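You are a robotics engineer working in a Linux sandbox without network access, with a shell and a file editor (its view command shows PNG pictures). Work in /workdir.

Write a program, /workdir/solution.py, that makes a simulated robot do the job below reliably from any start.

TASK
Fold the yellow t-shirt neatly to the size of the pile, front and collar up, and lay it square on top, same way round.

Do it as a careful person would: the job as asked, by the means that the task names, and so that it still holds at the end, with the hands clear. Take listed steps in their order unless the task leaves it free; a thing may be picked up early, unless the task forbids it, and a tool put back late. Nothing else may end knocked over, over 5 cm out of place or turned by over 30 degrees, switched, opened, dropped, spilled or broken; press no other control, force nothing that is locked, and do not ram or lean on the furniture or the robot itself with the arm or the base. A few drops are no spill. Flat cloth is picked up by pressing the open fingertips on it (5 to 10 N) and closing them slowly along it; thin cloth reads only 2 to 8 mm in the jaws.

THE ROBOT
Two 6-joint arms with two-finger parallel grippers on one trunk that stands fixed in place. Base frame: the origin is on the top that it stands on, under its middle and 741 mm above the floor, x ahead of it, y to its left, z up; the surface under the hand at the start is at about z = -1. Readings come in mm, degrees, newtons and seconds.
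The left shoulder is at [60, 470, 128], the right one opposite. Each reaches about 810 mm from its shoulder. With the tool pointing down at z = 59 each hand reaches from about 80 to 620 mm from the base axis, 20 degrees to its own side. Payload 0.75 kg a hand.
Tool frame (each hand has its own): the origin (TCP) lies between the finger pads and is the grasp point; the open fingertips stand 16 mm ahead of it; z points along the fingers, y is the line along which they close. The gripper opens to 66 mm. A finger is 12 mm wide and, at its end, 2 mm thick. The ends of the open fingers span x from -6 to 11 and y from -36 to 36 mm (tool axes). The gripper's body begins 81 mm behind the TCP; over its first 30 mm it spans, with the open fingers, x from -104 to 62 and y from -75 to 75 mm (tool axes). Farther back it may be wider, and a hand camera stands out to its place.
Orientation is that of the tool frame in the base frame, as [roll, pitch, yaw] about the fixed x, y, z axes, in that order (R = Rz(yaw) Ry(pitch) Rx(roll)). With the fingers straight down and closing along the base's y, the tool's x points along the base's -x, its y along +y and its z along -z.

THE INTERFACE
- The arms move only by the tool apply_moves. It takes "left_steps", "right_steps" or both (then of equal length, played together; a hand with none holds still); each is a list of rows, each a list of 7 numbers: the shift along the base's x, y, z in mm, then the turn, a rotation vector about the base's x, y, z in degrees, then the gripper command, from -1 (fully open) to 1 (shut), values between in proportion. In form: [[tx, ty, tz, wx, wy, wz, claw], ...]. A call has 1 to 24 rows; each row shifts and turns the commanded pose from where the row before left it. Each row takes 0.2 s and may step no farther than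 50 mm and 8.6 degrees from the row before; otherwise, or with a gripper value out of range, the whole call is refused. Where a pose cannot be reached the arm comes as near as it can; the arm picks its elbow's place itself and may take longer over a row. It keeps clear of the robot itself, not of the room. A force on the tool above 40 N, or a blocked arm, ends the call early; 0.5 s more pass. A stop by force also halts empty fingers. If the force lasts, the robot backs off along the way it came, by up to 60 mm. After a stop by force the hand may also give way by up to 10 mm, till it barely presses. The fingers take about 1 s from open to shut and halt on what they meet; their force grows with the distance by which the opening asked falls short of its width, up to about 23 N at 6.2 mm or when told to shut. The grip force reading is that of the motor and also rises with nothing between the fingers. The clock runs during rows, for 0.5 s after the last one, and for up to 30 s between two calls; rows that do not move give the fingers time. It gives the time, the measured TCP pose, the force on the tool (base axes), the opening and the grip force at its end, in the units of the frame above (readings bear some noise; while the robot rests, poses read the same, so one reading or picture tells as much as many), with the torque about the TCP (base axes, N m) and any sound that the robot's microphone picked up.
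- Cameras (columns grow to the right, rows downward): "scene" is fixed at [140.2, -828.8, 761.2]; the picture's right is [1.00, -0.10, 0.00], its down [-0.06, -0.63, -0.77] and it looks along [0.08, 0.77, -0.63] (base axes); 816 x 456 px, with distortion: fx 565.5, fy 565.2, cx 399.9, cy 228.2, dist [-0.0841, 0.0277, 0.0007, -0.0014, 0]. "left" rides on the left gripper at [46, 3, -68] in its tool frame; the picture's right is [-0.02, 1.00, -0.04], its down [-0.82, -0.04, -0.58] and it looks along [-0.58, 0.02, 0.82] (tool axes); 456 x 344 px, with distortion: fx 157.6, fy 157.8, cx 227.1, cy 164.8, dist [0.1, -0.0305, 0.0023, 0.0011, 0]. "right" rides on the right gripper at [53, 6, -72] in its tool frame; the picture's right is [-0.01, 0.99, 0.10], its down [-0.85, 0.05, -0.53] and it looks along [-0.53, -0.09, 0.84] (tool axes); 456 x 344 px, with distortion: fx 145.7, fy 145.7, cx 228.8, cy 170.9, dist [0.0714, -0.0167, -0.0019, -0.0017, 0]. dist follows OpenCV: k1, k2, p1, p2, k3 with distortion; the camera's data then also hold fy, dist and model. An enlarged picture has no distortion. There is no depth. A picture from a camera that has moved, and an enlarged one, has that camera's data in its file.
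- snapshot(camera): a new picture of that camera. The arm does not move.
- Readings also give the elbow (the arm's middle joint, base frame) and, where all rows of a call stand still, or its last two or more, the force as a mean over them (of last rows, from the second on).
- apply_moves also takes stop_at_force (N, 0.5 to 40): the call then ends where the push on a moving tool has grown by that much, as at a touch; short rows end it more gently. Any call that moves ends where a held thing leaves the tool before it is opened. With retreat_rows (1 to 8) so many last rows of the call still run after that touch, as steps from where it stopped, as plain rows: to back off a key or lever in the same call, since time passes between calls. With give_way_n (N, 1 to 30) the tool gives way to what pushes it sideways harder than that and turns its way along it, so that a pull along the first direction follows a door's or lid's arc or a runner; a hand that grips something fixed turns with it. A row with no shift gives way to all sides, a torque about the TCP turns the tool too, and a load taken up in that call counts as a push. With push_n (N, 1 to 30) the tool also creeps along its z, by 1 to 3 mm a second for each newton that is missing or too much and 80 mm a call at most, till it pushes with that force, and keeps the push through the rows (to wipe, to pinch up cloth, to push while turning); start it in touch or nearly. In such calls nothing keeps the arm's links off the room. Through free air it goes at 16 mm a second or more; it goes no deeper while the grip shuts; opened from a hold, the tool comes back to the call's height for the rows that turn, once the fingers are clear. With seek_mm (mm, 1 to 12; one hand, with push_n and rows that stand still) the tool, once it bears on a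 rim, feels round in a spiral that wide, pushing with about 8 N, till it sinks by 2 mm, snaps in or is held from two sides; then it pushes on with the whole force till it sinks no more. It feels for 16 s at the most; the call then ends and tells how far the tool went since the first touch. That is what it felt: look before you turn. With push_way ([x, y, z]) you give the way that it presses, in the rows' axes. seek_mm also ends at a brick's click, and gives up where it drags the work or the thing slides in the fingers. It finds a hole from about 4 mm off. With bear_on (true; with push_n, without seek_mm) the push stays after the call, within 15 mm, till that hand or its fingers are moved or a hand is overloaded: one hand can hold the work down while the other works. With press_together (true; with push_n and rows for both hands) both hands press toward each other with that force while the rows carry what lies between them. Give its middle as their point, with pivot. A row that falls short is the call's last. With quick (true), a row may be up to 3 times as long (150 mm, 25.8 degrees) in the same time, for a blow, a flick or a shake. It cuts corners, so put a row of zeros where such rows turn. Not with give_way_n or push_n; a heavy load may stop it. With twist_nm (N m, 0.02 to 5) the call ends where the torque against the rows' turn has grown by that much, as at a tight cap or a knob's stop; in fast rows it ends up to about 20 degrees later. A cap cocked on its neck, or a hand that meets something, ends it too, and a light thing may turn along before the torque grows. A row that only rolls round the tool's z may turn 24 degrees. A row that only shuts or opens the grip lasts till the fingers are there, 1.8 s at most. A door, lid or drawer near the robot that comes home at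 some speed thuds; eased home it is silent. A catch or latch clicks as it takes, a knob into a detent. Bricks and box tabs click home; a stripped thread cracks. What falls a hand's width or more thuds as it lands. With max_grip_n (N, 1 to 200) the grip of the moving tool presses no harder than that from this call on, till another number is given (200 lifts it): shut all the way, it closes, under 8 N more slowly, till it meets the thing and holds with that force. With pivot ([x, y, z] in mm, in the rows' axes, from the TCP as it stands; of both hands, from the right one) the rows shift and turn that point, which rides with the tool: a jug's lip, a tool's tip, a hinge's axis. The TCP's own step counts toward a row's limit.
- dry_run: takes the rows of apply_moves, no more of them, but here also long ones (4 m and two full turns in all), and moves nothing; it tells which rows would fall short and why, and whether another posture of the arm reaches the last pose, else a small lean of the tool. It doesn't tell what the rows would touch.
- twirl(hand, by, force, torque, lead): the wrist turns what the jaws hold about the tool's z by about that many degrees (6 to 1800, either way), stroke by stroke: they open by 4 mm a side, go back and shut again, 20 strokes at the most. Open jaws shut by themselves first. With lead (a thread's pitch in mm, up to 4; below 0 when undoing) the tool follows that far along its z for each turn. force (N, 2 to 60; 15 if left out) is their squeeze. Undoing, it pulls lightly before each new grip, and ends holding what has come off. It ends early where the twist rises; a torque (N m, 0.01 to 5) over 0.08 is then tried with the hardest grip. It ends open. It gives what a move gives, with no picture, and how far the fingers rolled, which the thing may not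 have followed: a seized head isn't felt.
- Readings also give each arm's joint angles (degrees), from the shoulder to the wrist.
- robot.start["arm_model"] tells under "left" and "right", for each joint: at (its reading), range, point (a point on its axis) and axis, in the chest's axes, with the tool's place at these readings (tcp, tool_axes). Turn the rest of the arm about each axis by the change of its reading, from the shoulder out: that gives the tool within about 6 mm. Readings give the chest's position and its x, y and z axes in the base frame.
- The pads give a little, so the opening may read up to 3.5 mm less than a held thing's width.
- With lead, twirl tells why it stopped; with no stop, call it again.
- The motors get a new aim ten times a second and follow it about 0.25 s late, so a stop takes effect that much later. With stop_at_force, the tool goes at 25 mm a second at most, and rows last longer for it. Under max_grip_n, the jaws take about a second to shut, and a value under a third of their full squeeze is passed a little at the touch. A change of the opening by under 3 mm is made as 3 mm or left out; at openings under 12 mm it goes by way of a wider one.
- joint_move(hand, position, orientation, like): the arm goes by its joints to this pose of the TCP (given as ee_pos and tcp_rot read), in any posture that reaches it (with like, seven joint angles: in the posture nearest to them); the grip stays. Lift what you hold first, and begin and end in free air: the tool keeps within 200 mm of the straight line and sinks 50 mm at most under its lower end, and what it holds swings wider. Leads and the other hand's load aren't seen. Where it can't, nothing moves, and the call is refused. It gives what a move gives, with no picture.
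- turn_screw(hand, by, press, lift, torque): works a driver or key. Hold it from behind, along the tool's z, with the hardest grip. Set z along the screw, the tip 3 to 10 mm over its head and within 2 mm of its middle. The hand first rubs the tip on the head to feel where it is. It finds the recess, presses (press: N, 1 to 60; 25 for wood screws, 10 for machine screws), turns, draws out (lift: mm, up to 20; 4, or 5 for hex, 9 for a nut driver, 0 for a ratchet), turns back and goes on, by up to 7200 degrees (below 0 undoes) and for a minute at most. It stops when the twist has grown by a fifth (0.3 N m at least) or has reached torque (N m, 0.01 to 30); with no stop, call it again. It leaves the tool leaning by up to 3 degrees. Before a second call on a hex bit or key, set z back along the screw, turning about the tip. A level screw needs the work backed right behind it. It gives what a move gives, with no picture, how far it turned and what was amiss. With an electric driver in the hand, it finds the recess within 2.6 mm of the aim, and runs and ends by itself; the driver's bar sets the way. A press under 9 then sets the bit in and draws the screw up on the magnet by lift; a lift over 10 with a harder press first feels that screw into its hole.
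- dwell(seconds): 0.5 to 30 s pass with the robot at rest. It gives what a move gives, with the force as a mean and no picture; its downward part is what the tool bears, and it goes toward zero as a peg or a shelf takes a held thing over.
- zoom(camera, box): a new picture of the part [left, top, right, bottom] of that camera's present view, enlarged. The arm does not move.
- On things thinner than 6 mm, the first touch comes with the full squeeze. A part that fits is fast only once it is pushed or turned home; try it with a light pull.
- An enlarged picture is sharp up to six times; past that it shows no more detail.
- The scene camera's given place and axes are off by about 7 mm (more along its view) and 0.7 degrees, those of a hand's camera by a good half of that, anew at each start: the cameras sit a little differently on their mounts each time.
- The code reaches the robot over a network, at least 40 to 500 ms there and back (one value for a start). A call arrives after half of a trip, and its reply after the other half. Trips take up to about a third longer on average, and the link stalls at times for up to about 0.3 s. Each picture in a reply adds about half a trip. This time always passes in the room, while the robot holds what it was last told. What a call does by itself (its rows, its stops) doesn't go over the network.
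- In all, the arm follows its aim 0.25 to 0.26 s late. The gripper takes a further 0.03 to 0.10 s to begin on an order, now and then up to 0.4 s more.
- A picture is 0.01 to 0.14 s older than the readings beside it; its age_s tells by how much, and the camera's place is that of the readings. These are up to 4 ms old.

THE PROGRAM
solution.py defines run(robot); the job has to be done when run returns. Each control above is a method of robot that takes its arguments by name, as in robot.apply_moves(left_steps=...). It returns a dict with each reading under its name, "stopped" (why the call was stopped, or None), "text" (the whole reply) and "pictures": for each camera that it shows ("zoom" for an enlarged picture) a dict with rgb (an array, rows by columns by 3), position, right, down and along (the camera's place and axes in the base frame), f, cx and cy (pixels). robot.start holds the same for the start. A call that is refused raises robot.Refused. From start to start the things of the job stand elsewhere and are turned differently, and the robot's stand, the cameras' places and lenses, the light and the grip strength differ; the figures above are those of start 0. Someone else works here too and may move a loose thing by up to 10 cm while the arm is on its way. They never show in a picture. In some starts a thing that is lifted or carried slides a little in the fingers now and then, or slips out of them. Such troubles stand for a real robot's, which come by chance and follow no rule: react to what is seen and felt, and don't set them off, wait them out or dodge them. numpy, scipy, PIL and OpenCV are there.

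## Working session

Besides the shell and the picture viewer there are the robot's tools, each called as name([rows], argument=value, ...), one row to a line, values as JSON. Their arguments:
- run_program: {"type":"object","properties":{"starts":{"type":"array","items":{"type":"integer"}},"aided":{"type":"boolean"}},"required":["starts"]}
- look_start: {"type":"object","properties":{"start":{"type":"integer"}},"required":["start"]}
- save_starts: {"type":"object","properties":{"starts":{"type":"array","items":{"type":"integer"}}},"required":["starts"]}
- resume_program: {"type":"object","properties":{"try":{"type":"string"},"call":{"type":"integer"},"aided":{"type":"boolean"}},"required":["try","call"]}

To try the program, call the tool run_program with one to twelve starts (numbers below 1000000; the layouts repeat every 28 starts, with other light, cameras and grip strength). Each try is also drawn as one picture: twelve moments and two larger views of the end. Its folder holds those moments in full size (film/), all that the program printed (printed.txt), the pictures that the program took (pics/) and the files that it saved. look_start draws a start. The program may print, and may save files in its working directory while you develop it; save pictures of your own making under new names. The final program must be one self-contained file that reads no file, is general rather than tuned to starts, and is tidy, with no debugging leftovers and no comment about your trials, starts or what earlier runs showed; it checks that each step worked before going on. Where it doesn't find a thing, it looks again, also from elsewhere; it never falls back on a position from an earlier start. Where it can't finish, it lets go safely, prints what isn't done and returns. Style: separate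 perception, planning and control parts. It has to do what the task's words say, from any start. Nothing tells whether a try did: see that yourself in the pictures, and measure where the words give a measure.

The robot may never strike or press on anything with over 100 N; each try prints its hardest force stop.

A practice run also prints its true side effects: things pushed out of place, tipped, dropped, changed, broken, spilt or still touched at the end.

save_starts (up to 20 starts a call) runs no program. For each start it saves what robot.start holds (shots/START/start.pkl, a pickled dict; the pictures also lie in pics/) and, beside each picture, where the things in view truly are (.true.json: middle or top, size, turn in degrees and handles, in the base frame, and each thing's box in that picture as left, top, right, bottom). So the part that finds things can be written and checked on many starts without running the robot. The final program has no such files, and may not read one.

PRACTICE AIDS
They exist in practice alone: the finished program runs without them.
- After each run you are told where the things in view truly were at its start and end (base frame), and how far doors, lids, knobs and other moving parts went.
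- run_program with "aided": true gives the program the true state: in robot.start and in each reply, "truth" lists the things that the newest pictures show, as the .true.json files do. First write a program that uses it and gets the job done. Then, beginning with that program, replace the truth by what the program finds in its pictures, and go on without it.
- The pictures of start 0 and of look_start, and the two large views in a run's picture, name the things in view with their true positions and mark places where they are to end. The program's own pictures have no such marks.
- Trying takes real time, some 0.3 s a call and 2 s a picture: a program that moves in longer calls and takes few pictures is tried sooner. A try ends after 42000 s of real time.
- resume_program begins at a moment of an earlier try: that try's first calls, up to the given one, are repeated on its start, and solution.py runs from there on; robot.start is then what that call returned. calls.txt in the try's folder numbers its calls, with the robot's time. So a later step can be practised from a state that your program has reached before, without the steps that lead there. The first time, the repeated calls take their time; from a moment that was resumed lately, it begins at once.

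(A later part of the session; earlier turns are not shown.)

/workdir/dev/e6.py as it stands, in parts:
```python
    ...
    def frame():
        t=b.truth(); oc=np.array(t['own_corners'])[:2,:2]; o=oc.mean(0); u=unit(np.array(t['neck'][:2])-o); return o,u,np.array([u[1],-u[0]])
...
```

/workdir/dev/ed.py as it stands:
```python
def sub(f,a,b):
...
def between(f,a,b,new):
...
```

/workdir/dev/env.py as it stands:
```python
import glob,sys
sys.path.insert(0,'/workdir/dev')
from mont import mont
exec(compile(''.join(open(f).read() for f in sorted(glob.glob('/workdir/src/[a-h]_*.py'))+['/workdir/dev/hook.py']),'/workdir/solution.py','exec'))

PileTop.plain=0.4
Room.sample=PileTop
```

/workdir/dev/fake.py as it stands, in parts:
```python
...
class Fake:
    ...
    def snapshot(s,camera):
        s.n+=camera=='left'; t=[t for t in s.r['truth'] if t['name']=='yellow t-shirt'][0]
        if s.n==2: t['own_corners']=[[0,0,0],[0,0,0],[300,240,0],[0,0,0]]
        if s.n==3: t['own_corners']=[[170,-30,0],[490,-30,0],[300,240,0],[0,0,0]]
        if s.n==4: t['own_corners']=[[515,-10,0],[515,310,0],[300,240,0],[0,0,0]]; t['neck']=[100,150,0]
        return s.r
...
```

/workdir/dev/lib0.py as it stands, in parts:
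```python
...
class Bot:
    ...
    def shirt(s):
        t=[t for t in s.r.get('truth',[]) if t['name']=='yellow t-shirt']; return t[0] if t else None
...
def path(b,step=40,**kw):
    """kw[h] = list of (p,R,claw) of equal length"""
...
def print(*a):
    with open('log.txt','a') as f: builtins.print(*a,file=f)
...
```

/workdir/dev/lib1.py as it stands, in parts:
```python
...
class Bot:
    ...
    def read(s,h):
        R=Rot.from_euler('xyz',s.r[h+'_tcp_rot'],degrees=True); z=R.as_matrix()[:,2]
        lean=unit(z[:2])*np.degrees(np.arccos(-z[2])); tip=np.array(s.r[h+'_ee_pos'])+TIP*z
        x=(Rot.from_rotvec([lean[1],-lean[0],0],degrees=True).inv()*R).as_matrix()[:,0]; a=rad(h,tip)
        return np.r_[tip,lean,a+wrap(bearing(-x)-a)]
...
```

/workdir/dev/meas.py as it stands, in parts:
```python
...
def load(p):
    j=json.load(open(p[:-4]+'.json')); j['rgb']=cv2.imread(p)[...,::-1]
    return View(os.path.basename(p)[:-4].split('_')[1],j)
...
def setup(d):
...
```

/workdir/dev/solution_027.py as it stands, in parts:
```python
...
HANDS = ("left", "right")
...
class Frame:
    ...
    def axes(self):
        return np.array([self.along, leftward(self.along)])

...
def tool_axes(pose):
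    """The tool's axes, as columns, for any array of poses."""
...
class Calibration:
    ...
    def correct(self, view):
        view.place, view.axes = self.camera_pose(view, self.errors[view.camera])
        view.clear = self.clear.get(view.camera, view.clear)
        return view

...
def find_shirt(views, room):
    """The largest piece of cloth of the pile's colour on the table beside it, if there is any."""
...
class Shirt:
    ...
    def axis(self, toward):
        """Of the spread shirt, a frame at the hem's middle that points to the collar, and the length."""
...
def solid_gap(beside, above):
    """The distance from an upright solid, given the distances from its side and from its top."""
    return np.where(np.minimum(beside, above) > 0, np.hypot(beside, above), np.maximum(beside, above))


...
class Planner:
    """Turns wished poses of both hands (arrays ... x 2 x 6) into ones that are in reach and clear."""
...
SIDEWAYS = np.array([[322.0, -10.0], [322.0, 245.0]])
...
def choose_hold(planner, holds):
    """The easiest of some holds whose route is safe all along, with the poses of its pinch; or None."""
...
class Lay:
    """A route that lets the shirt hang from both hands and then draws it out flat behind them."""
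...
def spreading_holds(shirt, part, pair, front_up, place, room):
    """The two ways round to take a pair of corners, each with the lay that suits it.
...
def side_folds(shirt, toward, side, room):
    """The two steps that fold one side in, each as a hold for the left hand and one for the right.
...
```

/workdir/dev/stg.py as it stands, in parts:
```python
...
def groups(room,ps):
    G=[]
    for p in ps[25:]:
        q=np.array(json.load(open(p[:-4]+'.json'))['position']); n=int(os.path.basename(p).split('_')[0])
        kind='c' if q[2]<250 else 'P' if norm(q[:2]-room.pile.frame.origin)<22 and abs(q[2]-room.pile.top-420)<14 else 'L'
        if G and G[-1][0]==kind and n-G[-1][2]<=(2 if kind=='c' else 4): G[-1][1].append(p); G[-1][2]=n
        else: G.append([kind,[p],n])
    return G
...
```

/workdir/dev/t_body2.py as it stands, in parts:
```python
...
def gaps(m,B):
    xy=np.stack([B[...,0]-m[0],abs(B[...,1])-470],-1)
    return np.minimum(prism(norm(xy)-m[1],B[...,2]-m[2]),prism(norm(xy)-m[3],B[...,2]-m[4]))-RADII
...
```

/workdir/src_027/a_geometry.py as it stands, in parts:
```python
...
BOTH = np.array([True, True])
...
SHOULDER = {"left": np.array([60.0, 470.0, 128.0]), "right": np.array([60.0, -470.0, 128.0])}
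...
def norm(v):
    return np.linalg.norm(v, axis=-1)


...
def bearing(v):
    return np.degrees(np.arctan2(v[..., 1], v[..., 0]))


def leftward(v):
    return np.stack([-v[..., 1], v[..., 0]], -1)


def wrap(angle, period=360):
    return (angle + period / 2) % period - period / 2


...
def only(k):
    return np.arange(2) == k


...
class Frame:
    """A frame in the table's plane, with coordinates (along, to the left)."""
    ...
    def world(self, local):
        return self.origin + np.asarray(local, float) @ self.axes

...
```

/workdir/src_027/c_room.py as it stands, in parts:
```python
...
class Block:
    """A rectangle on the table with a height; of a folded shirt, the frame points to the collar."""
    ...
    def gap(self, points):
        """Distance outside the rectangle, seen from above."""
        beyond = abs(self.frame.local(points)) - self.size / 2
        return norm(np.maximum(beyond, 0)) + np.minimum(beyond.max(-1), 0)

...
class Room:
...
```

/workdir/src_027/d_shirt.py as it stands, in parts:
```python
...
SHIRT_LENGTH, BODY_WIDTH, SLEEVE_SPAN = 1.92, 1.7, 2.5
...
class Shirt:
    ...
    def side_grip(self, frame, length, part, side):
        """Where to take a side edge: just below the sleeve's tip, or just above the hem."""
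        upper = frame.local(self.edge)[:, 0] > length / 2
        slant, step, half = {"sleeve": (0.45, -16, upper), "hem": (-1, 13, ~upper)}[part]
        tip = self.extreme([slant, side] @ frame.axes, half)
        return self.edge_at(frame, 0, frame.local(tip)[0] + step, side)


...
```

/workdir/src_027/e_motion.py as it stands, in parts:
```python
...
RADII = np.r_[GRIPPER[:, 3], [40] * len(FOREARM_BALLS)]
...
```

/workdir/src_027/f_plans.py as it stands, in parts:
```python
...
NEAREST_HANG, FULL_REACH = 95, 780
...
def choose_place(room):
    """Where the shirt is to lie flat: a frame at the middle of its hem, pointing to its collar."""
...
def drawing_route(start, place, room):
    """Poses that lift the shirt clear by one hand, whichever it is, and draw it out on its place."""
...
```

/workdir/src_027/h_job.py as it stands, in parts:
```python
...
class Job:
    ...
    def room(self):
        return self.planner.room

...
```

View /workdir/pics/stg.png

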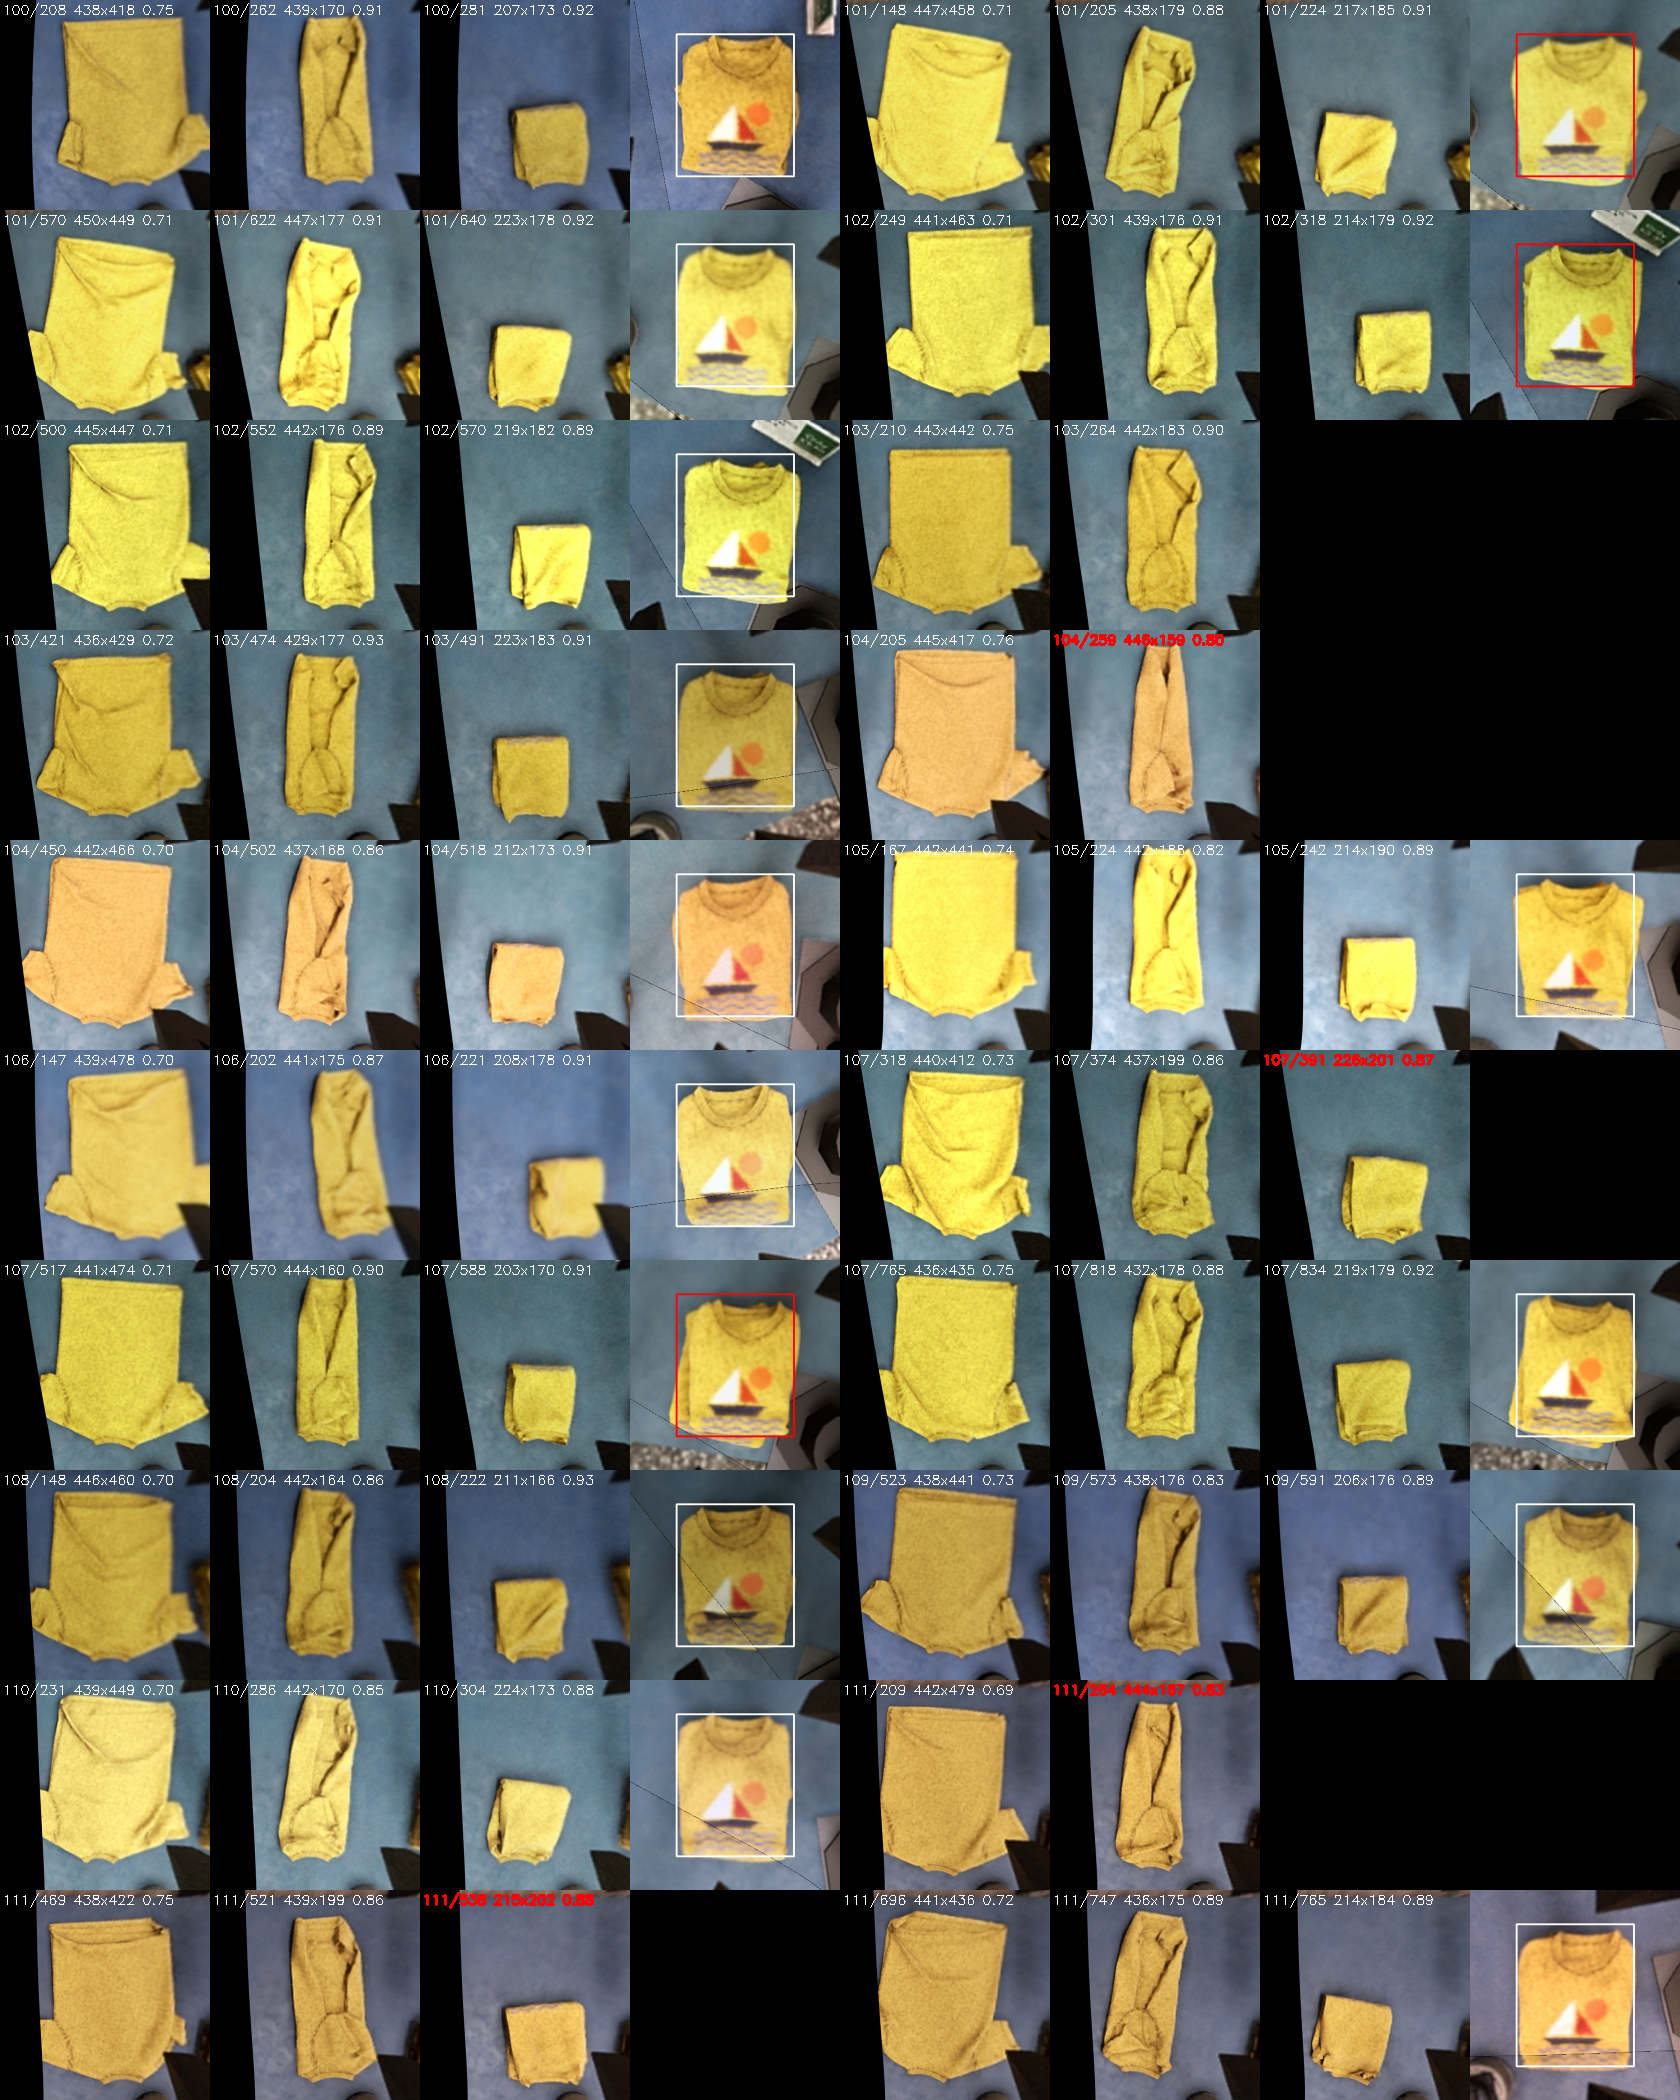

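```bash
cd /workdir/dev; cat ed.py; cat build.sh; cat main.py; diff -r ../src ../src_027 && echo srcsame; cat ../runs/027_start103/printed.txt ../runs/027_start111/printed.txt ../runs/027_start109/printed.txt ../runs/027_start101/printed.txt; sed -n 1,40p looks.py; cat fake.py | head -40
```

```text
def sub(f,a,b):
    f='/workdir/'+(f if '.' in f else 'src/'+f+'.py'); s=open(f).read(); assert s.count(a)==1,(f,a,s.count(a)); open(f,'w').write(s.replace(a,b))
def between(f,a,b,new):
    f='/workdir/'+(f if '.' in f else 'src/'+f+'.py'); s=open(f).read(); i=s.index(a); j=s.index(b,i) if b else len(s); open(f,'w').write(s[:i]+new+s[j:])
cd /workdir; cat src/[a-h]_*.py dev/hook.py dev/${1:-main}.py > solution.py; python -m py_compile solution.py
_run=run
def run(robot):
    global MOST_STEPS
    MOST_STEPS=21
    _run(instrument(robot))
srcsame
Trying again, since no safe way for the arms was found.
The t-shirt is folded and lies on the pile.
Trying again, since the shirt is not where it was seen.
Trying again, since the shirt is not where it was seen.
The t-shirt is folded and lies on the pile.
Trying again, since the fingers did not catch the cloth.
Trying again, since the fingers did not catch the cloth.
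Trying again, since the fingers did not catch the cloth.
Trying again, since the shirt is not where it was seen.
The t-shirt is folded and lies on the pile.
Trying again, since the shirt is not where it was seen.
Trying again, since the cloth slipped out of the fingers.
The t-shirt is folded and lies on the pile.
from env import *
def fused(views,z):
    A=[v.from_above(z) for v in views]
    w=np.array([s*(1/(norm(MAP-v.place[:2])+150))**8 for (a,s),v in zip(A,views)])+1e-40
    return (sum(a*x[...,None] for (a,s),x in zip(A,w))/w.sum(0)[...,None]*np.any([s for a,s in A],0)[...,None]).astype(np.uint8)[:,:,::-1].copy()
def crop(im,x=(0,620),y=(-180,440),k=1):
    a=(to_cells([x[0],y[0]])*k).astype(int); b=(to_cells([x[1],y[1]])*k).astype(int)
    return im[max(a[1],0):b[1],max(a[0],0):b[0]][::-1,::-1].copy()
def mark(im,p,c,r=3): cv2.circle(im,tuple(to_cells(np.array(p[:2])).round().astype(int)),r,c,-1)
def line(im,ps,c,closed=False): cv2.polylines(im,[(to_cells(np.array(ps))*8).round().astype(np.int32)],closed,c,1,cv2.LINE_AA,3)
def tr(d,n='yellow t-shirt'):
    t=[t for t in d['truth'] or [] if t['name']==n]; return max(t,key=lambda t:t['centre'][2]) if t else None
def rect(b): return b.frame.world(b.size/2*np.array([[1,1],[1,-1],[-1,-1],[-1,1]]))
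def draw(f,extra=None,**kw):
    d=pickle.load(open(f,'rb')); room=d['state']['planner'].room
    if 'pile' in os.path.basename(f):
        im=fused(d['views'],room.pile.top); line(im,rect(room.pile),(0,0,255),True); t=tr(d,'folded yellow t-shirt'); c=room.pile.frame.origin
        if t: line(im,rect(Block(Frame(np.array(t['centre'][:2]),heading(t['yaw'])),np.array(t['size'][:2]),0)),(255,0,255),True)
        im=crop(im,c[0]+np.array([-200,200]),c[1]+np.array([-200,200]))
    else:
        im=fused(d['views'],room.table+3); t=tr(d)
        if t:
            for p in t['own_corners'][:2]: mark(im,p,(0,0,255))
            for p in t['own_corners'][2:]: mark(im,p,(255,0,255))
            mark(im,t['neck'],(255,0,0))
        if extra: extra(im,d,room)
        im=crop(im,**kw)
    cv2.putText(im,f.split('start')[1].split('_')[0],(4,14),0,0.45,(255,255,255),1); return im
def runs(r): return sorted([x for q in r.split(',') for x in glob.glob(f'/workdir/runs/{q}'+('' if 'start' in q else '_*'))],key=lambda r:int(r.split('start')[1]))
if __name__=='__main__':
    ks=None if sys.argv[2]=='all' else [int(k) for k in sys.argv[2].split(',')]; ims=[]
    for r in runs(sys.argv[1]):
        fs=sorted(glob.glob(r+'/*_look.pkl')+(glob.glob(r+'/*_pile.pkl') if ks is None else []))
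        ims+=[draw(f) for f in fs] if ks is None else [draw(fs[k]) if -len(fs)<=k<len(fs) else np.zeros((310,310,3),np.uint8) for k in ks]
    mont(ims,'/workdir/pics/m.png',int(sys.argv[3]),int(sys.argv[4]))
def jobof(d):
    j=Job.__new__(Job); j.__dict__.update(d['state']); return j
def fname(pl,i):
    per=['reach','near','shoulder','pitch+','pitch-','swivel','roll','wound']+['mast%d'%k for k in range(16)]+['table%d'%k for k in range(4,16)]+[n+str(k) for n in ['wall','pile']+['thing']*(len(pl.room.things)>0) for k in range(16)]
    return (['L'+x for x in per]+['R'+x for x in per]+['arms%d'%k for k in range(16)])[i]
import sys,pickle,json,numpy as np,os,importlib.util,time
from scipy.spatial.transform import Rotation as Rot
class Fake:
    class Refused(Exception): pass
    def __init__(s,i):
        s.start=pickle.load(open(f'/workdir/shots/{i}/start.pkl','rb')); s.start['truth']=json.load(open(f'/workdir/shots/{i}/pics/000_scene.true.json'))['things']; s.r=dict(s.start)
    def apply_moves(s,**kw):
        r=dict(s.r)
        for h in ('left','right'):
            rows=kw.get(h+'_steps',[]); assert len(rows)<=24
            for row in rows:
                k=3 if kw.get('quick') else 1
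                assert np.linalg.norm(row[:3])<=50*k and np.linalg.norm(row[3:6])<=8.6*k,row
                r[h+'_ee_pos']=list(np.array(r[h+'_ee_pos'])+row[:3]); r[h+'_tcp_rot']=list((Rot.from_rotvec(row[3:6],degrees=True)*Rot.from_euler('xyz',r[h+'_tcp_rot'],degrees=True)).as_euler('xyz',degrees=True))
                r[h+'_opening']=max(3,33-33*row[6])
        r['t']=round(r['t']+0.7+0.2*max(len(kw.get(h+'_steps',[])) for h in('left','right')),1)
        s.r=r; return r
    n=0
    def snapshot(s,camera):
        s.n+=camera=='left'; t=[t for t in s.r['truth'] if t['name']=='yellow t-shirt'][0]
        if s.n==2: t['own_corners']=[[0,0,0],[0,0,0],[300,240,0],[0,0,0]]
        if s.n==3: t['own_corners']=[[170,-30,0],[490,-30,0],[300,240,0],[0,0,0]]
        if s.n==4: t['own_corners']=[[515,-10,0],[515,310,0],[300,240,0],[0,0,0]]; t['neck']=[100,150,0]
        return s.r
    def dwell(s,seconds): return s.r
if __name__=='__main__':
    sp=importlib.util.spec_from_file_location('sol','/workdir/solution.py'); m=importlib.util.module_from_spec(sp); sp.loader.exec_module(m)
    os.chdir('/tmp'); open('log.txt','w'); t=time.time(); m.run(Fake(int(sys.argv[1]))); print('cpu',time.time()-t)
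```

```bash
cd /workdir; python - <<'EOF'
import glob,os
d='runs/027_start111'
ps=sorted([os.path.basename(p) for p in glob.glob(d+'/pics/*.png') if '/000' not in p])
k=0;t0=0;out='';prev=''
for l in open(d+'/calls.txt'):
    w=l.split(); t=float(w[1])
    if w[-1]=='snapshot':
        if k>24 and prev!='snapshot': out+=f' [{w[0]}:{ps[k][:5]}]'
        k+=1
    elif k>24: out+=' %.1f'%(t-t0)
    t0=t; prev=w[-1]
print(out)
EOF
grep -h '!!' runs/026_start*/log.txt runs/025_start*/log.txt | grep -v 'None \[' | cut -c1-200 | head
```

```text
 2.0 1.0 0.8 0.8 2.6 1.1 1.9 [60:069_l] 1.3 [63:072_l] 3.5 1.1 [67:077_l] 1.2 0.8 2.8 4.8 0.8 4.3 1.0 1.7 1.7 [78:091_l] 1.3 [81:094_l] 3.2 1.3 [85:099_l] 1.2 0.8 2.8 3.8 1.0 0.9 0.9 4.5 1.5 1.6 1.7 [98:115_l] 1.3 [101:119_l] 4.4 1.1 [105:123_l] 1.5 0.8 6.8 5.7 0.9 0.9 1.0 3.7 1.4 1.9 2.1 [118:140_l] 1.3 [121:143_l] 3.3 1.1 [125:148_l] 1.3 0.8 2.4 4.8 1.1 0.8 0.9 4.5 5.6 1.8 2.9 [138:163_l] 1.3 [141:166_l] 3.5 1.0 [145:171_l] 1.2 0.8 2.6 4.1 0.8 3.9 5.6 1.7 2.9 [156:184_l] 1.3 [159:187_l] 3.1 1.0 [163:191_l] 1.2 0.9 2.4 3.3 1.2 0.9 4.5 1.0 1.7 1.8 [175:205_l] 1.3 [178:208_l] 2.8 1.8 1.2 [183:213_r] 1.6 0.8 2.4 2.2 0.9 5.6 1.4 2.8 2.3 1.0 [194:226_l] 1.2 1.0 3.2 3.5 0.8 1.0 1.4 1.3 2.3 1.0 [205:238_l] 1.4 0.8 2.5 2.0 0.8 1.6 1.4 1.2 1.7 1.0 [216:250_l] 1.3 0.8 2.6 3.5 0.8 1.9 1.4 1.8 [225:260_l] 1.3 [228:263_l] 3.2 1.8 1.0 [233:268_l] 1.4 0.8 2.4 1.4 1.0 5.6 1.2 1.2 1.2 1.7 [244:280_l] 1.3 [247:283_l] 4.1 1.0 [251:287_l] 1.6 0.9 3.0 0.8 1.4 1.0 1.0 1.1 [261:298_l] 1.5 1.2 2.3 2.7 [267:304_r] 2.9 [269:306_r] 2.1 [271:308_l] 1.3 [274:312_l] 4.2 1.0 [278:316_l] 1.5 0.8 3.0 1.0 2.3 1.0 1.0 1.1 [288:326_l] 1.3 0.8 6.8 5.6 0.8 0.9 4.1 1.4 1.8 2.8 [300:340_l] 1.3 [303:343_l] 3.9 1.0 [307:347_l] 1.3 0.8 6.8 5.1 1.0 1.1 0.9 0.9 0.9 3.8 2.5 1.2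 1.3 2.3 [323:364_l] 1.3 [326:367_l] 3.2 1.1 [330:371_l] 1.3 0.8 6.8 5.0 1.0 0.9 1.1 0.9 0.8 4.1 1.0 1.7 2.8 [345:388_l] 1.2 [348:391_l] 4.5 1.0 [352:395_l] 1.2 0.9 6.8 5.6 0.9 3.8 1.4 1.8 2.1 [363:407_l] 1.2 [366:410_l] 3.4 1.0 [370:414_l] 1.2 0.8 2.6 5.4 0.9 0.8 4.3 1.4 1.7 2.9 [382:427_l] 1.3 [385:430_l] 3.5 1.1 [389:434_l] 1.2 0.8 2.6 3.7 3.9 5.6 1.6 2.9 [399:445_l] 1.3 [402:448_l] 3.0 1.1 [406:452_l] 1.2 0.8 2.4 3.3 1.1 0.8 4.5 1.0 1.7 1.6 [418:464_l] 1.3 [421:468_l] 2.5 1.7 1.2 [426:473_r] 1.3 0.8 3.0 1.8 0.8 1.4 1.5 1.2 1.5 1.0 [437:484_r] 1.3 0.8 2.4 2.6 0.8 1.1 1.4 2.6 1.6 1.1 [448:496_l] 1.4 0.8 2.4 2.1 0.8 1.4 1.5 1.2 1.8 1.0 [459:507_l] 1.3 0.8 2.4 3.7 0.9 6.0 1.4 1.9 [468:517_l] 1.2 [471:520_l] 3.5 1.2 [475:524_l] 1.3 0.8 2.8 5.3 0.8 5.6 1.7 1.7 [485:534_l] 1.2 [488:537_l] 2.8 1.8 1.1 [493:542_l] 1.3 0.9 2.5 1.4 1.0 5.6 1.2 1.3 1.2 1.6 [504:554_l] 1.2 [507:557_l] 4.1 1.0 [511:561_l] 1.5 1.2 2.3 2.5 [517:567_r] 2.9 [519:569_r] 2.1 [521:571_l] 1.3 [524:575_l] 4.2 1.1 [528:579_l] 1.5 0.8 2.6 5.7 1.2 0.9 4.3 1.5 1.6 2.9 [540:591_l] 1.3 [543:594_l] 3.3 1.2 [547:598_l] 1.4 0.9 2.6 4.1 0.8 0.9 0.9 0.8 0.8 4.1 1.0 1.7 2.9 [562:614_l] 1.3 [565:617_l] 4.8 1.0 [569:621_l] 1.1 1.0 6.8 5.7 1.0 0.9 3.9 1.0 1.6 2.2 [581:634_l] 1.2 [584:637_l] 3.2 1.2 [588:641_l] 1.3 0.8 2.4 5.6 0.8 0.9 0.8 0.9 4.5 1.5 1.6 2.9 [602:655_l] 1.3 [605:658_l] 3.6 1.0 [609:663_l] 1.1 0.9 3.0 4.3 3.9 1.0 1.6 2.9 [619:673_l] 1.3 [622:676_l] 3.4 1.0 [626:680_l] 1.3 0.9 2.4 4.0 1.0 4.5 1.0 1.7 2.7 [637:692_l] 1.3 [640:695_l] 3.0 1.6 1.1 [645:700_r] 1.3 0.8 2.8 2.3 0.8 1.0 1.5 2.4 2.2 1.0 [656:711_l] 1.3 0.8 6.8 3.5 0.8 1.0 1.5 1.2 1.5 1.0 [667:722_l] 1.4 0.8 2.4 1.9 0.8 1.5 1.4 1.2 1.5 1.0 [678:734_l] 1.5 0.8 2.4 2.9 0.8 1.4 1.4 2.1 [687:743_l] 1.3 [690:746_l] 3.9 1.0 [694:750_l] 1.3 0.8 3.0 5.3 0.9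 0.8 1.0 1.4 1.9 [705:761_l] 1.3 [708:764_l] 3.2 [711:767_r] 2.9 [713:770_r] 2.4 1.1 [716:773_l] 1.3 0.8 7.4 4.5 0.9 3.7 0.8 0.8 1.0 1.4 2.3 [729:786_r] 2.9 [731:788_r] 1.7 2.3
   !! stopped in row 1 (left hand): the force on the tool passed its limit at 48 N (the readings are from after the stop); the commanded pose is now the measured one ['stops so far: 1, the hardest at 
```

```bash
cd /workdir/dev; python - <<'EOF'
from ed import sub, between
sub('e_motion',"PILE_LEEWAY = np.r_[14, 14, 7, 7, [0] * (len(RADII) - 4)]     # the fingers have to work close to the pile",
 "PILE_LEEWAY = np.r_[14, 14, [0] * (len(RADII) - 2)]     # the fingertips have to work on the pile")
sub('f_plans',"""RISE, ARC = 12, 0.85 ""","""FINGER_BACK, FINGER_ROOM = 17, 38   # how far outside a held edge the outer finger is, and the room it needs
RISE, ARC = 12, 0.85 """)
sub('f_plans','''@dataclass
class Hold:''','''def off_pile(place, inward, pile):
    """A place on the shirt's edge, moved in as far as leaves room for the outer finger beside the pile."""
    places = place + np.outer(np.arange(0, 37, 3), inward)
    return places[np.minimum(pile.gap(places - FINGER_BACK * inward), FINGER_ROOM).argmax()]


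@dataclass
class Hold:''')
sub('f_plans','''        yield Hold(np.array([left.place, right.place]), np.array([left.inward, right.inward]),
                   24 if part == "hem" else 38, lay, BOTH, 2 * abs(wrap(bearing(across) - 110)) + 300 * wrong)''',
'''        places = [off_pile(corner.place, corner.inward, room.pile) for corner in (left, right)]
        yield Hold(np.array(places), np.array([left.inward, right.inward]), 24 if part == "hem" else 38,
                   lay, BOTH, 2 * abs(wrap(bearing(across) - 110)) + 300 * wrong)''')
sub('f_plans','''    return [Hold(np.array([corner.place] * 2), np.array([corner.inward] * 2), 30,
                 lambda taken: drawing_route(taken, place, room), only(k),''','''    return [Hold(np.array([off_pile(corner.place, corner.inward, room.pile)] * 2),
                 np.array([corner.inward] * 2), 30, lambda taken: drawing_route(taken, place, room), only(k),''')
sub('f_plans','''    grips = np.array([shirt.side_grip(frame, length, part, side) for part in ("hem", "sleeve")])''',
'''    grips = [off_pile(shirt.side_grip(frame, length, part, side), -side * leftward(frame.along), room.pile)
             for part in ("hem", "sleeve")]''')
between('f_plans','''        gaps.append(690''','''    return min((Frame''','''        gaps.append(690 - norm(middle_line - SHOULDER["right"][:2]))
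        gaps.append(LEFTMOST_HANG - BODY_WIDTH * width + 15 - frame.world([(length, 0)])[:, 1])
        return ((np.minimum(np.concatenate(gaps), 0) ** 2).sum() - 2 * frame.origin[0]
                - 2 * min(room.pile.gap(points).min(), 70)
                + 0.5 * frame.world((length / 2, 0))[1] + bearing(-frame.along) ** 2)

''')
sub('f_plans',"NEAREST_HANG, FULL_REACH = 95, 780","NEAREST_HANG, LEFTMOST_HANG, FULL_REACH = 95, 300, 780")
sub('f_plans',"SHOULDERS[0, 1] - 170 - max","LEFTMOST_HANG - max")
EOF
cat > t_place.py <<'EOF'
import glob,pickle,numpy as np
def ns(d):
    import types,sys
    m=types.ModuleType(d); sys.modules[d]=m
    exec(''.join(open(f).read() for f in sorted(glob.glob(f'/workdir/{d}/[a-h]_*.py'))),m.__dict__); return m
A,B=ns('src_027'),ns('src')
for f in sorted(glob.glob('/workdir/runs/027_*/room.pkl')):
    d=pickle.load(open(f,'rb')); o=[]
    for m in (A,B):
        p=d['pile']; room=m.Room(table=d['table'],wall=m.Frame(*d['wall']),things=d['things'],pile=m.Block(m.Frame(*p[:2]),p[2],p[3]))
        pl=m.choose_place(room); t=pl.world([(350,240),(350,-240)])
        o+=[pl.origin,m.bearing(-pl.along).round(),t.round().tolist(),'gap',room.pile.gap(t[0]).round(),'|']
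    print(f[-12:-9],*o)
EOF
python t_place.py
```

```text
100 [550.  80.] 0.0 [[200.0, -160.0], [200.0, 320.0]] gap 56.0 | [550. 110.] 0.0 [[200.0, -130.0], [200.0, 350.0]] gap 82.0 |
101 [510. 110.] -10.0 [[124.0, -66.0], [207.0, 407.0]] gap 35.0 | [500.  90.] -10.0 [[114.0, -86.0], [197.0, 387.0]] gap 21.0 |
102 [550.  90.] 0.0 [[200.0, -150.0], [200.0, 330.0]] gap 32.0 | [550. 100.] -5.0 [[180.0, -109.0], [222.0, 370.0]] gap 77.0 |
103 [540. 120.] 0.0 [[190.0, -120.0], [190.0, 360.0]] gap 23.0 | [550. 120.] -5.0 [[180.0, -89.0], [222.0, 390.0]] gap 49.0 |
104 [550. 110.] -5.0 [[180.0, -99.0], [222.0, 380.0]] gap 34.0 | [550. 120.] -5.0 [[180.0, -89.0], [222.0, 390.0]] gap 44.0 |
105 [550. 110.] 0.0 [[200.0, -130.0], [200.0, 350.0]] gap 25.0 | [540. 120.] -5.0 [[170.0, -89.0], [212.0, 390.0]] gap 57.0 |
106 [550.  80.] 0.0 [[200.0, -160.0], [200.0, 320.0]] gap 24.0 | [550. 110.] 0.0 [[200.0, -130.0], [200.0, 350.0]] gap 50.0 |
107 [550. 100.] -5.0 [[180.0, -109.0], [222.0, 370.0]] gap 37.0 | [550. 120.] -5.0 [[180.0, -89.0], [222.0, 390.0]] gap 56.0 |
108 [540. 120.] -5.0 [[170.0, -89.0], [212.0, 390.0]] gap 38.0 | [540. 120.] -5.0 [[170.0, -89.0], [212.0, 390.0]] gap 38.0 |
109 [550. 100.] -5.0 [[180.0, -109.0], [222.0, 370.0]] gap 31.0 | [550. 120.] -5.0 [[180.0, -89.0], [222.0, 390.0]] gap 51.0 |
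110 [550. 120.] -5.0 [[180.0, -89.0], [222.0, 390.0]] gap 25.0 | [550. 120.] -5.0 [[180.0, -89.0], [222.0, 390.0]] gap 25.0 |
111 [520. 130.] -5.0 [[150.0, -79.0], [192.0, 400.0]] gap 31.0 | [520. 120.] -5.0 [[150.0, -89.0], [192.0, 390.0]] gap 21.0 |
```

```bash
cd /workdir/dev; python - <<'EOF'
from ed import sub, between
between('f_plans','''        gaps.append(LEFTMOST_HANG''','''    return min((Frame''','''        beyond_hang = frame.world((length, 15 - BODY_WIDTH * width))[1] - LEFTMOST_HANG
        return ((np.minimum(np.concatenate(gaps), 0) ** 2).sum() - 2 * frame.origin[0]
                - 2 * min(room.pile.gap(points).min(), 70) + 2 * max(beyond_hang, 0)
                + 0.5 * frame.world((length / 2, 0))[1] + bearing(-frame.along) ** 2)

''')
EOF
python t_place.py | cut -d'|' -f2; grep -B8 -A3 'passed its limit' ../runs/02[56]_start*/log.txt | cut -c1-230; sed -n 316,323p ../runs/027_start111/calls.txt
cat > ../solution.py <<'EOF'
def run(robot):
    print(robot.start["text"][:1500])
    robot.snapshot(camera="scene")
    robot.snapshot(camera="right")
    robot.snapshot(camera="left")
EOF
```

```text
 [550. 110.] 0.0 [[200.0, -130.0], [200.0, 350.0]] gap 82.0 
 [510. 110.] -10.0 [[124.0, -66.0], [207.0, 407.0]] gap 35.0 
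 [550. 100.] -5.0 [[180.0, -109.0], [222.0, 370.0]] gap 77.0 
 [550. 120.] -5.0 [[180.0, -89.0], [222.0, 390.0]] gap 49.0 
 [550. 120.] -5.0 [[180.0, -89.0], [222.0, 390.0]] gap 44.0 
 [540. 120.] -5.0 [[170.0, -89.0], [212.0, 390.0]] gap 57.0 
 [550. 110.] 0.0 [[200.0, -130.0], [200.0, 350.0]] gap 50.0 
 [550. 120.] -5.0 [[180.0, -89.0], [222.0, 390.0]] gap 56.0 
 [540. 120.] -5.0 [[170.0, -89.0], [212.0, 390.0]] gap 38.0 
 [550. 120.] -5.0 [[180.0, -89.0], [222.0, 390.0]] gap 51.0 
 [550. 120.] -5.0 [[180.0, -89.0], [222.0, 390.0]] gap 25.0 
 [520. 130.] -5.0 [[150.0, -79.0], [192.0, 400.0]] gap 31.0 
../runs/025_start69/log.txt-  #305 [1] t483 press/move/follow 1 l [296 260  28  -9 -26 -79] err [-2.6  0.6  3.7] F [0.0, -0.4, 1.3] op 43.7
../runs/025_start69/log.txt-  #305 [1] t483 press/move/follow 1 r [334  62  28 -10  11 101] err [-1.2 -3.1 -1.6] F [-4.9, -7.4, -0.2] op 43.7
../runs/025_start69/log.txt-  #306 [3] t484 press/move/follow 1 l [297 259  19  -9 -26 -79] err [-2.8  0.1  3.8] F [-0.4, 0.8, 1.2] op 43.7
../runs/025_start69/log.txt-  #306 [3] t484 press/move/follow 1 r [334  64  23 -10  12 101] err [-0.9 -3.4 -1.9] F [-4.3, -6.6, 0.6] op 43.7
../runs/025_start69/log.txt-  #307 [46] t488 pinch/pinch/press 10 l [297 259  19  -9 -26 -79] err [ -1.2   2.3 -20.2] F [-6.2, 8.9, 20.8] op 0.0
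../runs/025_start69/log.txt-  #307 [46] t488 pinch/pinch/press 10 r [334  64  23 -10  12 101] err [ -1.9   2.3 -25.2] F [2.2, 2.5, 7.5] op 4.6
../runs/025_start69/log.txt-  #308 [27] t490 pinch/let_go/grip 1 l [297 259  -6  -9 -26 -79] err [-17.7   0.    9.9] F [0.0, 0.5, 1.9] op 35.0
../runs/025_start69/log.txt-  #308 [27] t490 pinch/let_go/grip 1 r [334  64  -7 -10  12 101] err [-6.2  1.6  5.9] F [-4.2, -6.2, -0.8] op 42.6
../runs/025_start69/log.txt:   !! stopped in row 1 (left hand): the force on the tool passed its limit at 48 N (the readings are from after the stop); the commanded pose is now the measured one ['stops so far: 1, the hardest at 48
../runs/025_start69/log.txt:SETBACK ('a move ended early: stopped in row 1 (left hand): the force on the tool passed its limit at 48 N (the readings are from after the stop); the commanded pose is now the measured one',)
../runs/025_start69/log.txt-  #309 [14] t491 stack/let_go/grip 1 l [279 259   4 -11 -27 -80] err [-3.  -0.5  1.2] F [-2.7, 2.3, 6.6] op 42.2
../runs/025_start69/log.txt-  #309 [14] t491 stack/let_go/grip 1 r [328  66  -1 -10  12 101] err [-0.1 -0.1  0.2] F [-4.2, -6.3, -0.5] op 42.6
../runs/025_start69/log.txt-   !! None ['stops so far: 1, the hardest at 48 N']
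316 450.5 s apply_moves
317 451.4 s apply_moves
318 455.2 s apply_moves
319 457.7 s apply_moves
320 458.9 s apply_moves
321 460.2 s apply_moves
322 462.5 s apply_moves
323 462.5 s snapshot
```

resume_program(try="027_start111", call=320)

```text
start 111: the program ran to its end; ended at 459 s after 3 calls; force stops 1, the hardest at 40 N; side effects: kids tee is still touched; picture: runs/032_start111/film.png
truly, at the start (base frame, mm): yellow t-shirt middle [171.0, 41.0, 20.0], its own corners (two of the hem, then the upper outer ends) [[185.0, 28.0, -5.0], [177.0, 94.0, -5.0], [172.0, 136.0, -1.0], [201.0, -53.0, -5.0]], the middle of its top edge [218.0, 146.0, -5.0], 24% lying open; price sign middle [477.0, -281.0, 45.0], turned -62.0 degrees; paper plates box middle [512.0, -852.0, 154.0], turned -83.0 degrees; folded yellow t-shirt middle [128.0, -203.0, 46.0], turned -104.0 degrees; folded yellow t-shirt middle [136.0, -213.0, 25.0], turned -103.0 degrees; folded yellow t-shirt middle [131.0, -205.0, 4.0], turned -106.0 degrees
truly, at the end (base frame, mm): yellow t-shirt middle [382.0, 174.0, 2.0], its own corners (two of the hem, then the upper outer ends) [[519.0, 211.0, 0.0], [435.0, 142.0, -4.0], [142.0, 282.0, -4.0], [490.0, -3.0, -4.0]], the middle of its top edge [241.0, 67.0, -2.0], 59% lying open
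t: 458.9
left_ee_pos: [523.6, 254.9, 19.3]
left_tcp_rot: [176.9, -18.5, 6.0]
left_force: [-4.1, 2.8, -0.4]
left_torque: [0.04, -0.06, 0.04]
left_opening: 15.8
left_grip_force: 0.0
left_joint angles: [27.8, 28.4, 0.0, 92.8, -11.4, 42.1, -139.4]
left_elbow: [231.9, 378.9, 363.9]
right_ee_pos: [128.7, 242.2, 9.8]
right_tcp_rot: [142.1, 13.4, 172.8]
right_force: [-0.5, 1.5, 0.9]
right_torque: [0.11, 0.04, -0.03]
right_opening: 14.8
right_grip_force: 0.1
right_joint angles: [88.4, 65.4, 0.0, 31.5, -19.2, 47.1, 99.4]
right_elbow: [68.8, -173.0, 199.1]
left joints allow a turn about the tool's z of: [30.0, -310.0]
right joints allow a turn about the tool's z of: [70.0, -270.0]
chest position: [0.1, -0.1, 128.1]
chest axes: [[1.0, 0.0, 0.0], [0.0, 1.0, 0.0], [0.0, 0.0, 1.0]]
stops so far: 1, the hardest at 40 N
stopped in row 3 (right hand): the force on the tool passed its limit at 40 N (the readings are from after the stop); the commanded pose is now the measured one
```

```bash
cd /workdir/dev; cp solution_027.py ../solution.py; python - <<'EOF'
from ed import sub, between
sub('f_plans',"lay = Lay(*SIDEWAYS, 0, room.table, hang, widest)","lay = Lay(*SIDEWAYS, 0, room.table + FULL_REACH_SAG, hang, widest)")
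sub('f_plans',"NEAREST_HANG, LEFTMOST_HANG, FULL_REACH = 95, 300, 780","FULL_REACH, FULL_REACH_SAG = 780, 10\nNEAREST_HANG, LEFTMOST_HANG = 95, 300")
EOF
cat > t_off.py <<'EOF'
from stg import *
def hullgap(P,pose,op):
    hull=np.array([[x,s*(op/2+2+0.41*h),-h] for s in (1,-1) for h in range(0,98,4) for x in (-5-.2*h,8+.25*h)])
    w=pose[:3]+hull@tool_axes(pose).T; return solid_gap(P.gap(w),w[:,2]-P.top).min()
def one(d):
    cal,room,ps=setup(d); room.table=room.pile.top-59; P=room.pile; pl=choose_place(room); G=groups(room,ps); plan=Planner(room)
    s=''.join({'c':'2' if len(g[1])==2 else g[1][0].split('_')[-1][0],'P':'P','L':'.'}[g[0]] for g in G); out=[]
    for m in re.finditer(r'\.[lr]{3,}',s):
        g=G[m.start()]; sh=find_shirt([cal.correct(load(p)) for p in g[1]],room)
        fr,L=sh.axis(pl.along); e=sh.side_grip(fr,L,'sleeve',1)
        c=choose_hold(plan,side_folds(sh,pl.along,1,room)[1])
        if c is None: out.append(f'{d[-3:]}/{g[2]} NONE edge gap {P.gap(e):.0f}'); continue
        h,goal=c; k=h.moving.argmax()
        out.append(f'{d[-3:]}/{g[2]} {HANDS[k]} edge gap {P.gap(e):.0f} sink {norm(h.places[k]-e):.0f} {goal[k].round()} hull {hullgap(P,goal[k],h.opening):.0f}')
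    for m in re.finditer(r'\.2',s):
        g=G[m.start()]; v=cal.correct(load(G[m.start()+1][1][1])); shift,turn=cal.mounts['right']; tip=v.place-v.axes@turn.T@shift
        if P.gap(tip)>62: continue
        v=cal.correct(load(G[m.start()+1][1][0])); shift,turn=cal.mounts['left']; tl=v.place-v.axes@turn.T@shift
        sh=find_shirt([cal.correct(load(p)) for p in g[1]],room); pair=[min(sh.corners,key=lambda c:norm(c.place-t[:2])) for t in (tl,tip)]
        c=choose_hold(plan,list(spreading_holds(sh,'ends',pair,True,pl,room))[:1]); e=pair[1].place
        if c is None: out.append(f'   spread {d[-3:]}/{g[2]} NONE edge gap {P.gap(e):.0f}'); continue
        h,goal=c;k=1
        out.append(f'   spread {d[-3:]}/{g[2]} edge gap {P.gap(e):.0f} sink {norm(h.places[k]-e):.0f} {goal[k].round()} hull {hullgap(P,goal[k],h.opening):.0f}')
    return '\n'.join(out)
with Pool(2) as pool: print('\n'.join(pool.map(one,sorted(glob.glob('/workdir/runs/027_start*')))))
EOF
python t_off.py
```

```text
100/208 right edge gap 39 sink 18 [ 232. -135.   -6.    0.    0.    4.] hull 15
   spread 100/98 edge gap 51 sink 0 [ 255. -123.   -6.    0.    0.  -19.] hull 15
101/148 left edge gap 17 sink 36 [172. -21.  -4.   0.   0.  -7.] hull 8
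101/570 left edge gap 27 sink 33 [150. -23.  -4.   0.   0.  -5.] hull 15
   spread 101/393 edge gap 22 sink 36 [215. -17.  -4.   0.   0. -45.] hull 6
   spread 101/464 edge gap 52 sink 0 [144. -26.  -4.   0.   0. 151.] hull 13
102/249 right edge gap 17 sink 36 [ 215. -116.   -1.    0.    0.    4.] hull 12
102/500 right edge gap 17 sink 36 [ 212. -118.   -1.    0.    0.    1.] hull 11
   spread 102/98 edge gap 20 sink 36 [275. -93.  -1.   0.   0. -19.] hull 10
   spread 102/136 edge gap 18 sink 36 [262. -99.  -1.   0.   0. -19.] hull 8
   spread 102/479 edge gap 56 sink 0 [255. -98.  -1.   0.   0. 132.] hull 21
103/210 left edge gap 28 sink 30 [197. -81.  -8.   0.   0.   3.] hull 13
103/421 left edge gap 35 sink 21 [212. -87.  -8.   0.   0.   0.] hull 13
   spread 103/123 edge gap 40 sink 15 [202. -74.  -8.   0.   0. 156.] hull 19
   spread 103/378 edge gap 44 sink 12 [238. -88.  -8.   0.   0. 152.] hull 18
104/205 right edge gap 17 sink 36 [213. -68.  -7.   0.   0.   1.] hull 15
104/450 left edge gap 40 sink 15 [212. -65.  -7.   0.   0.  -2.] hull 17
   spread 104/96 edge gap 56 sink 0 [225. -58.  -7.   0.   0. 148.] hull 14
   spread 104/120 edge gap 50 sink 6 [185. -64.  -7.   0.   0. 157.] hull 12
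   spread 104/165 edge gap 38 sink 18 [205. -64.  -7.   0.   0. 153.] hull 11
105/167 left edge gap 65 sink 0 [233. -90.  -5.   1.  -0.   2.] hull 23
   spread 105/99 edge gap 49 sink 9 [263. -98.  -5.   0.   0. -13.] hull 21
106/147 right edge gap 41 sink 15 [ 250. -149.   -4.    0.    0.    7.] hull 11
107/209 left edge gap 17 sink 36 [203. -80.  -3.   0.   0.  -2.] hull 12
107/318 right edge gap 56 sink 0 [199. -77.  -3.   0.   0.  -1.] hull 17
107/517 left edge gap 17 sink 36 [202. -80.  -3.   0.   0.  -1.] hull 13
107/765 left edge gap 64 sink 0 [190. -70.  -3.   0.   0.  -1.] hull 24
   spread 107/121 edge gap 34 sink 24 [202. -72.  -3.   0.   0. -18.] hull 15
   spread 107/254 edge gap 18 sink 36 [208. -81.  -3.   0.   0. -25.] hull 8
108/148 left edge gap 17 sink 36 [192. -60.  -2.   0.   0.   1.] hull 13
109/277 left edge gap 17 sink 36 [196. -76.  -8.   0.   0.  -0.] hull 14
109/523 left edge gap 66 sink 0 [178. -65.  -8.   0.   0.  -2.] hull 27
   spread 109/99 edge gap 35 sink 21 [249. -59.  -8.   0.   0. -18.] hull 14
   spread 109/137 edge gap 21 sink 36 [251. -64.  -8.   0.   0. 153.] hull 8
   spread 109/459 edge gap 44 sink 6 [311. -59.  -8.   0.   0. 130.] hull 10
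   spread 109/482 edge gap 19 sink 36 [326. -53.  -8.   0.   0. -32.] hull 8
110/231 left edge gap 38 sink 18 [205. -53.  -4.   0.   0.  -5.] hull 19
111/209 left edge gap 27 sink 30 [183. -51.  -8.   0.   0.  -2.] hull 17
111/469 right edge gap 44 sink 12 [211. -59.  -8.   0.   0.   6.] hull 14
111/696 left edge gap 53 sink 3 [187. -53.  -8.   0.   0.  -7.] hull 18
   spread 111/73 edge gap 47 sink 6 [214. -59.  -8.   0.   0.  29.] hull 10
   spread 111/659 edge gap 17 sink 36 [229. -59.  -8.   0.   0.  -2.] hull 13
```

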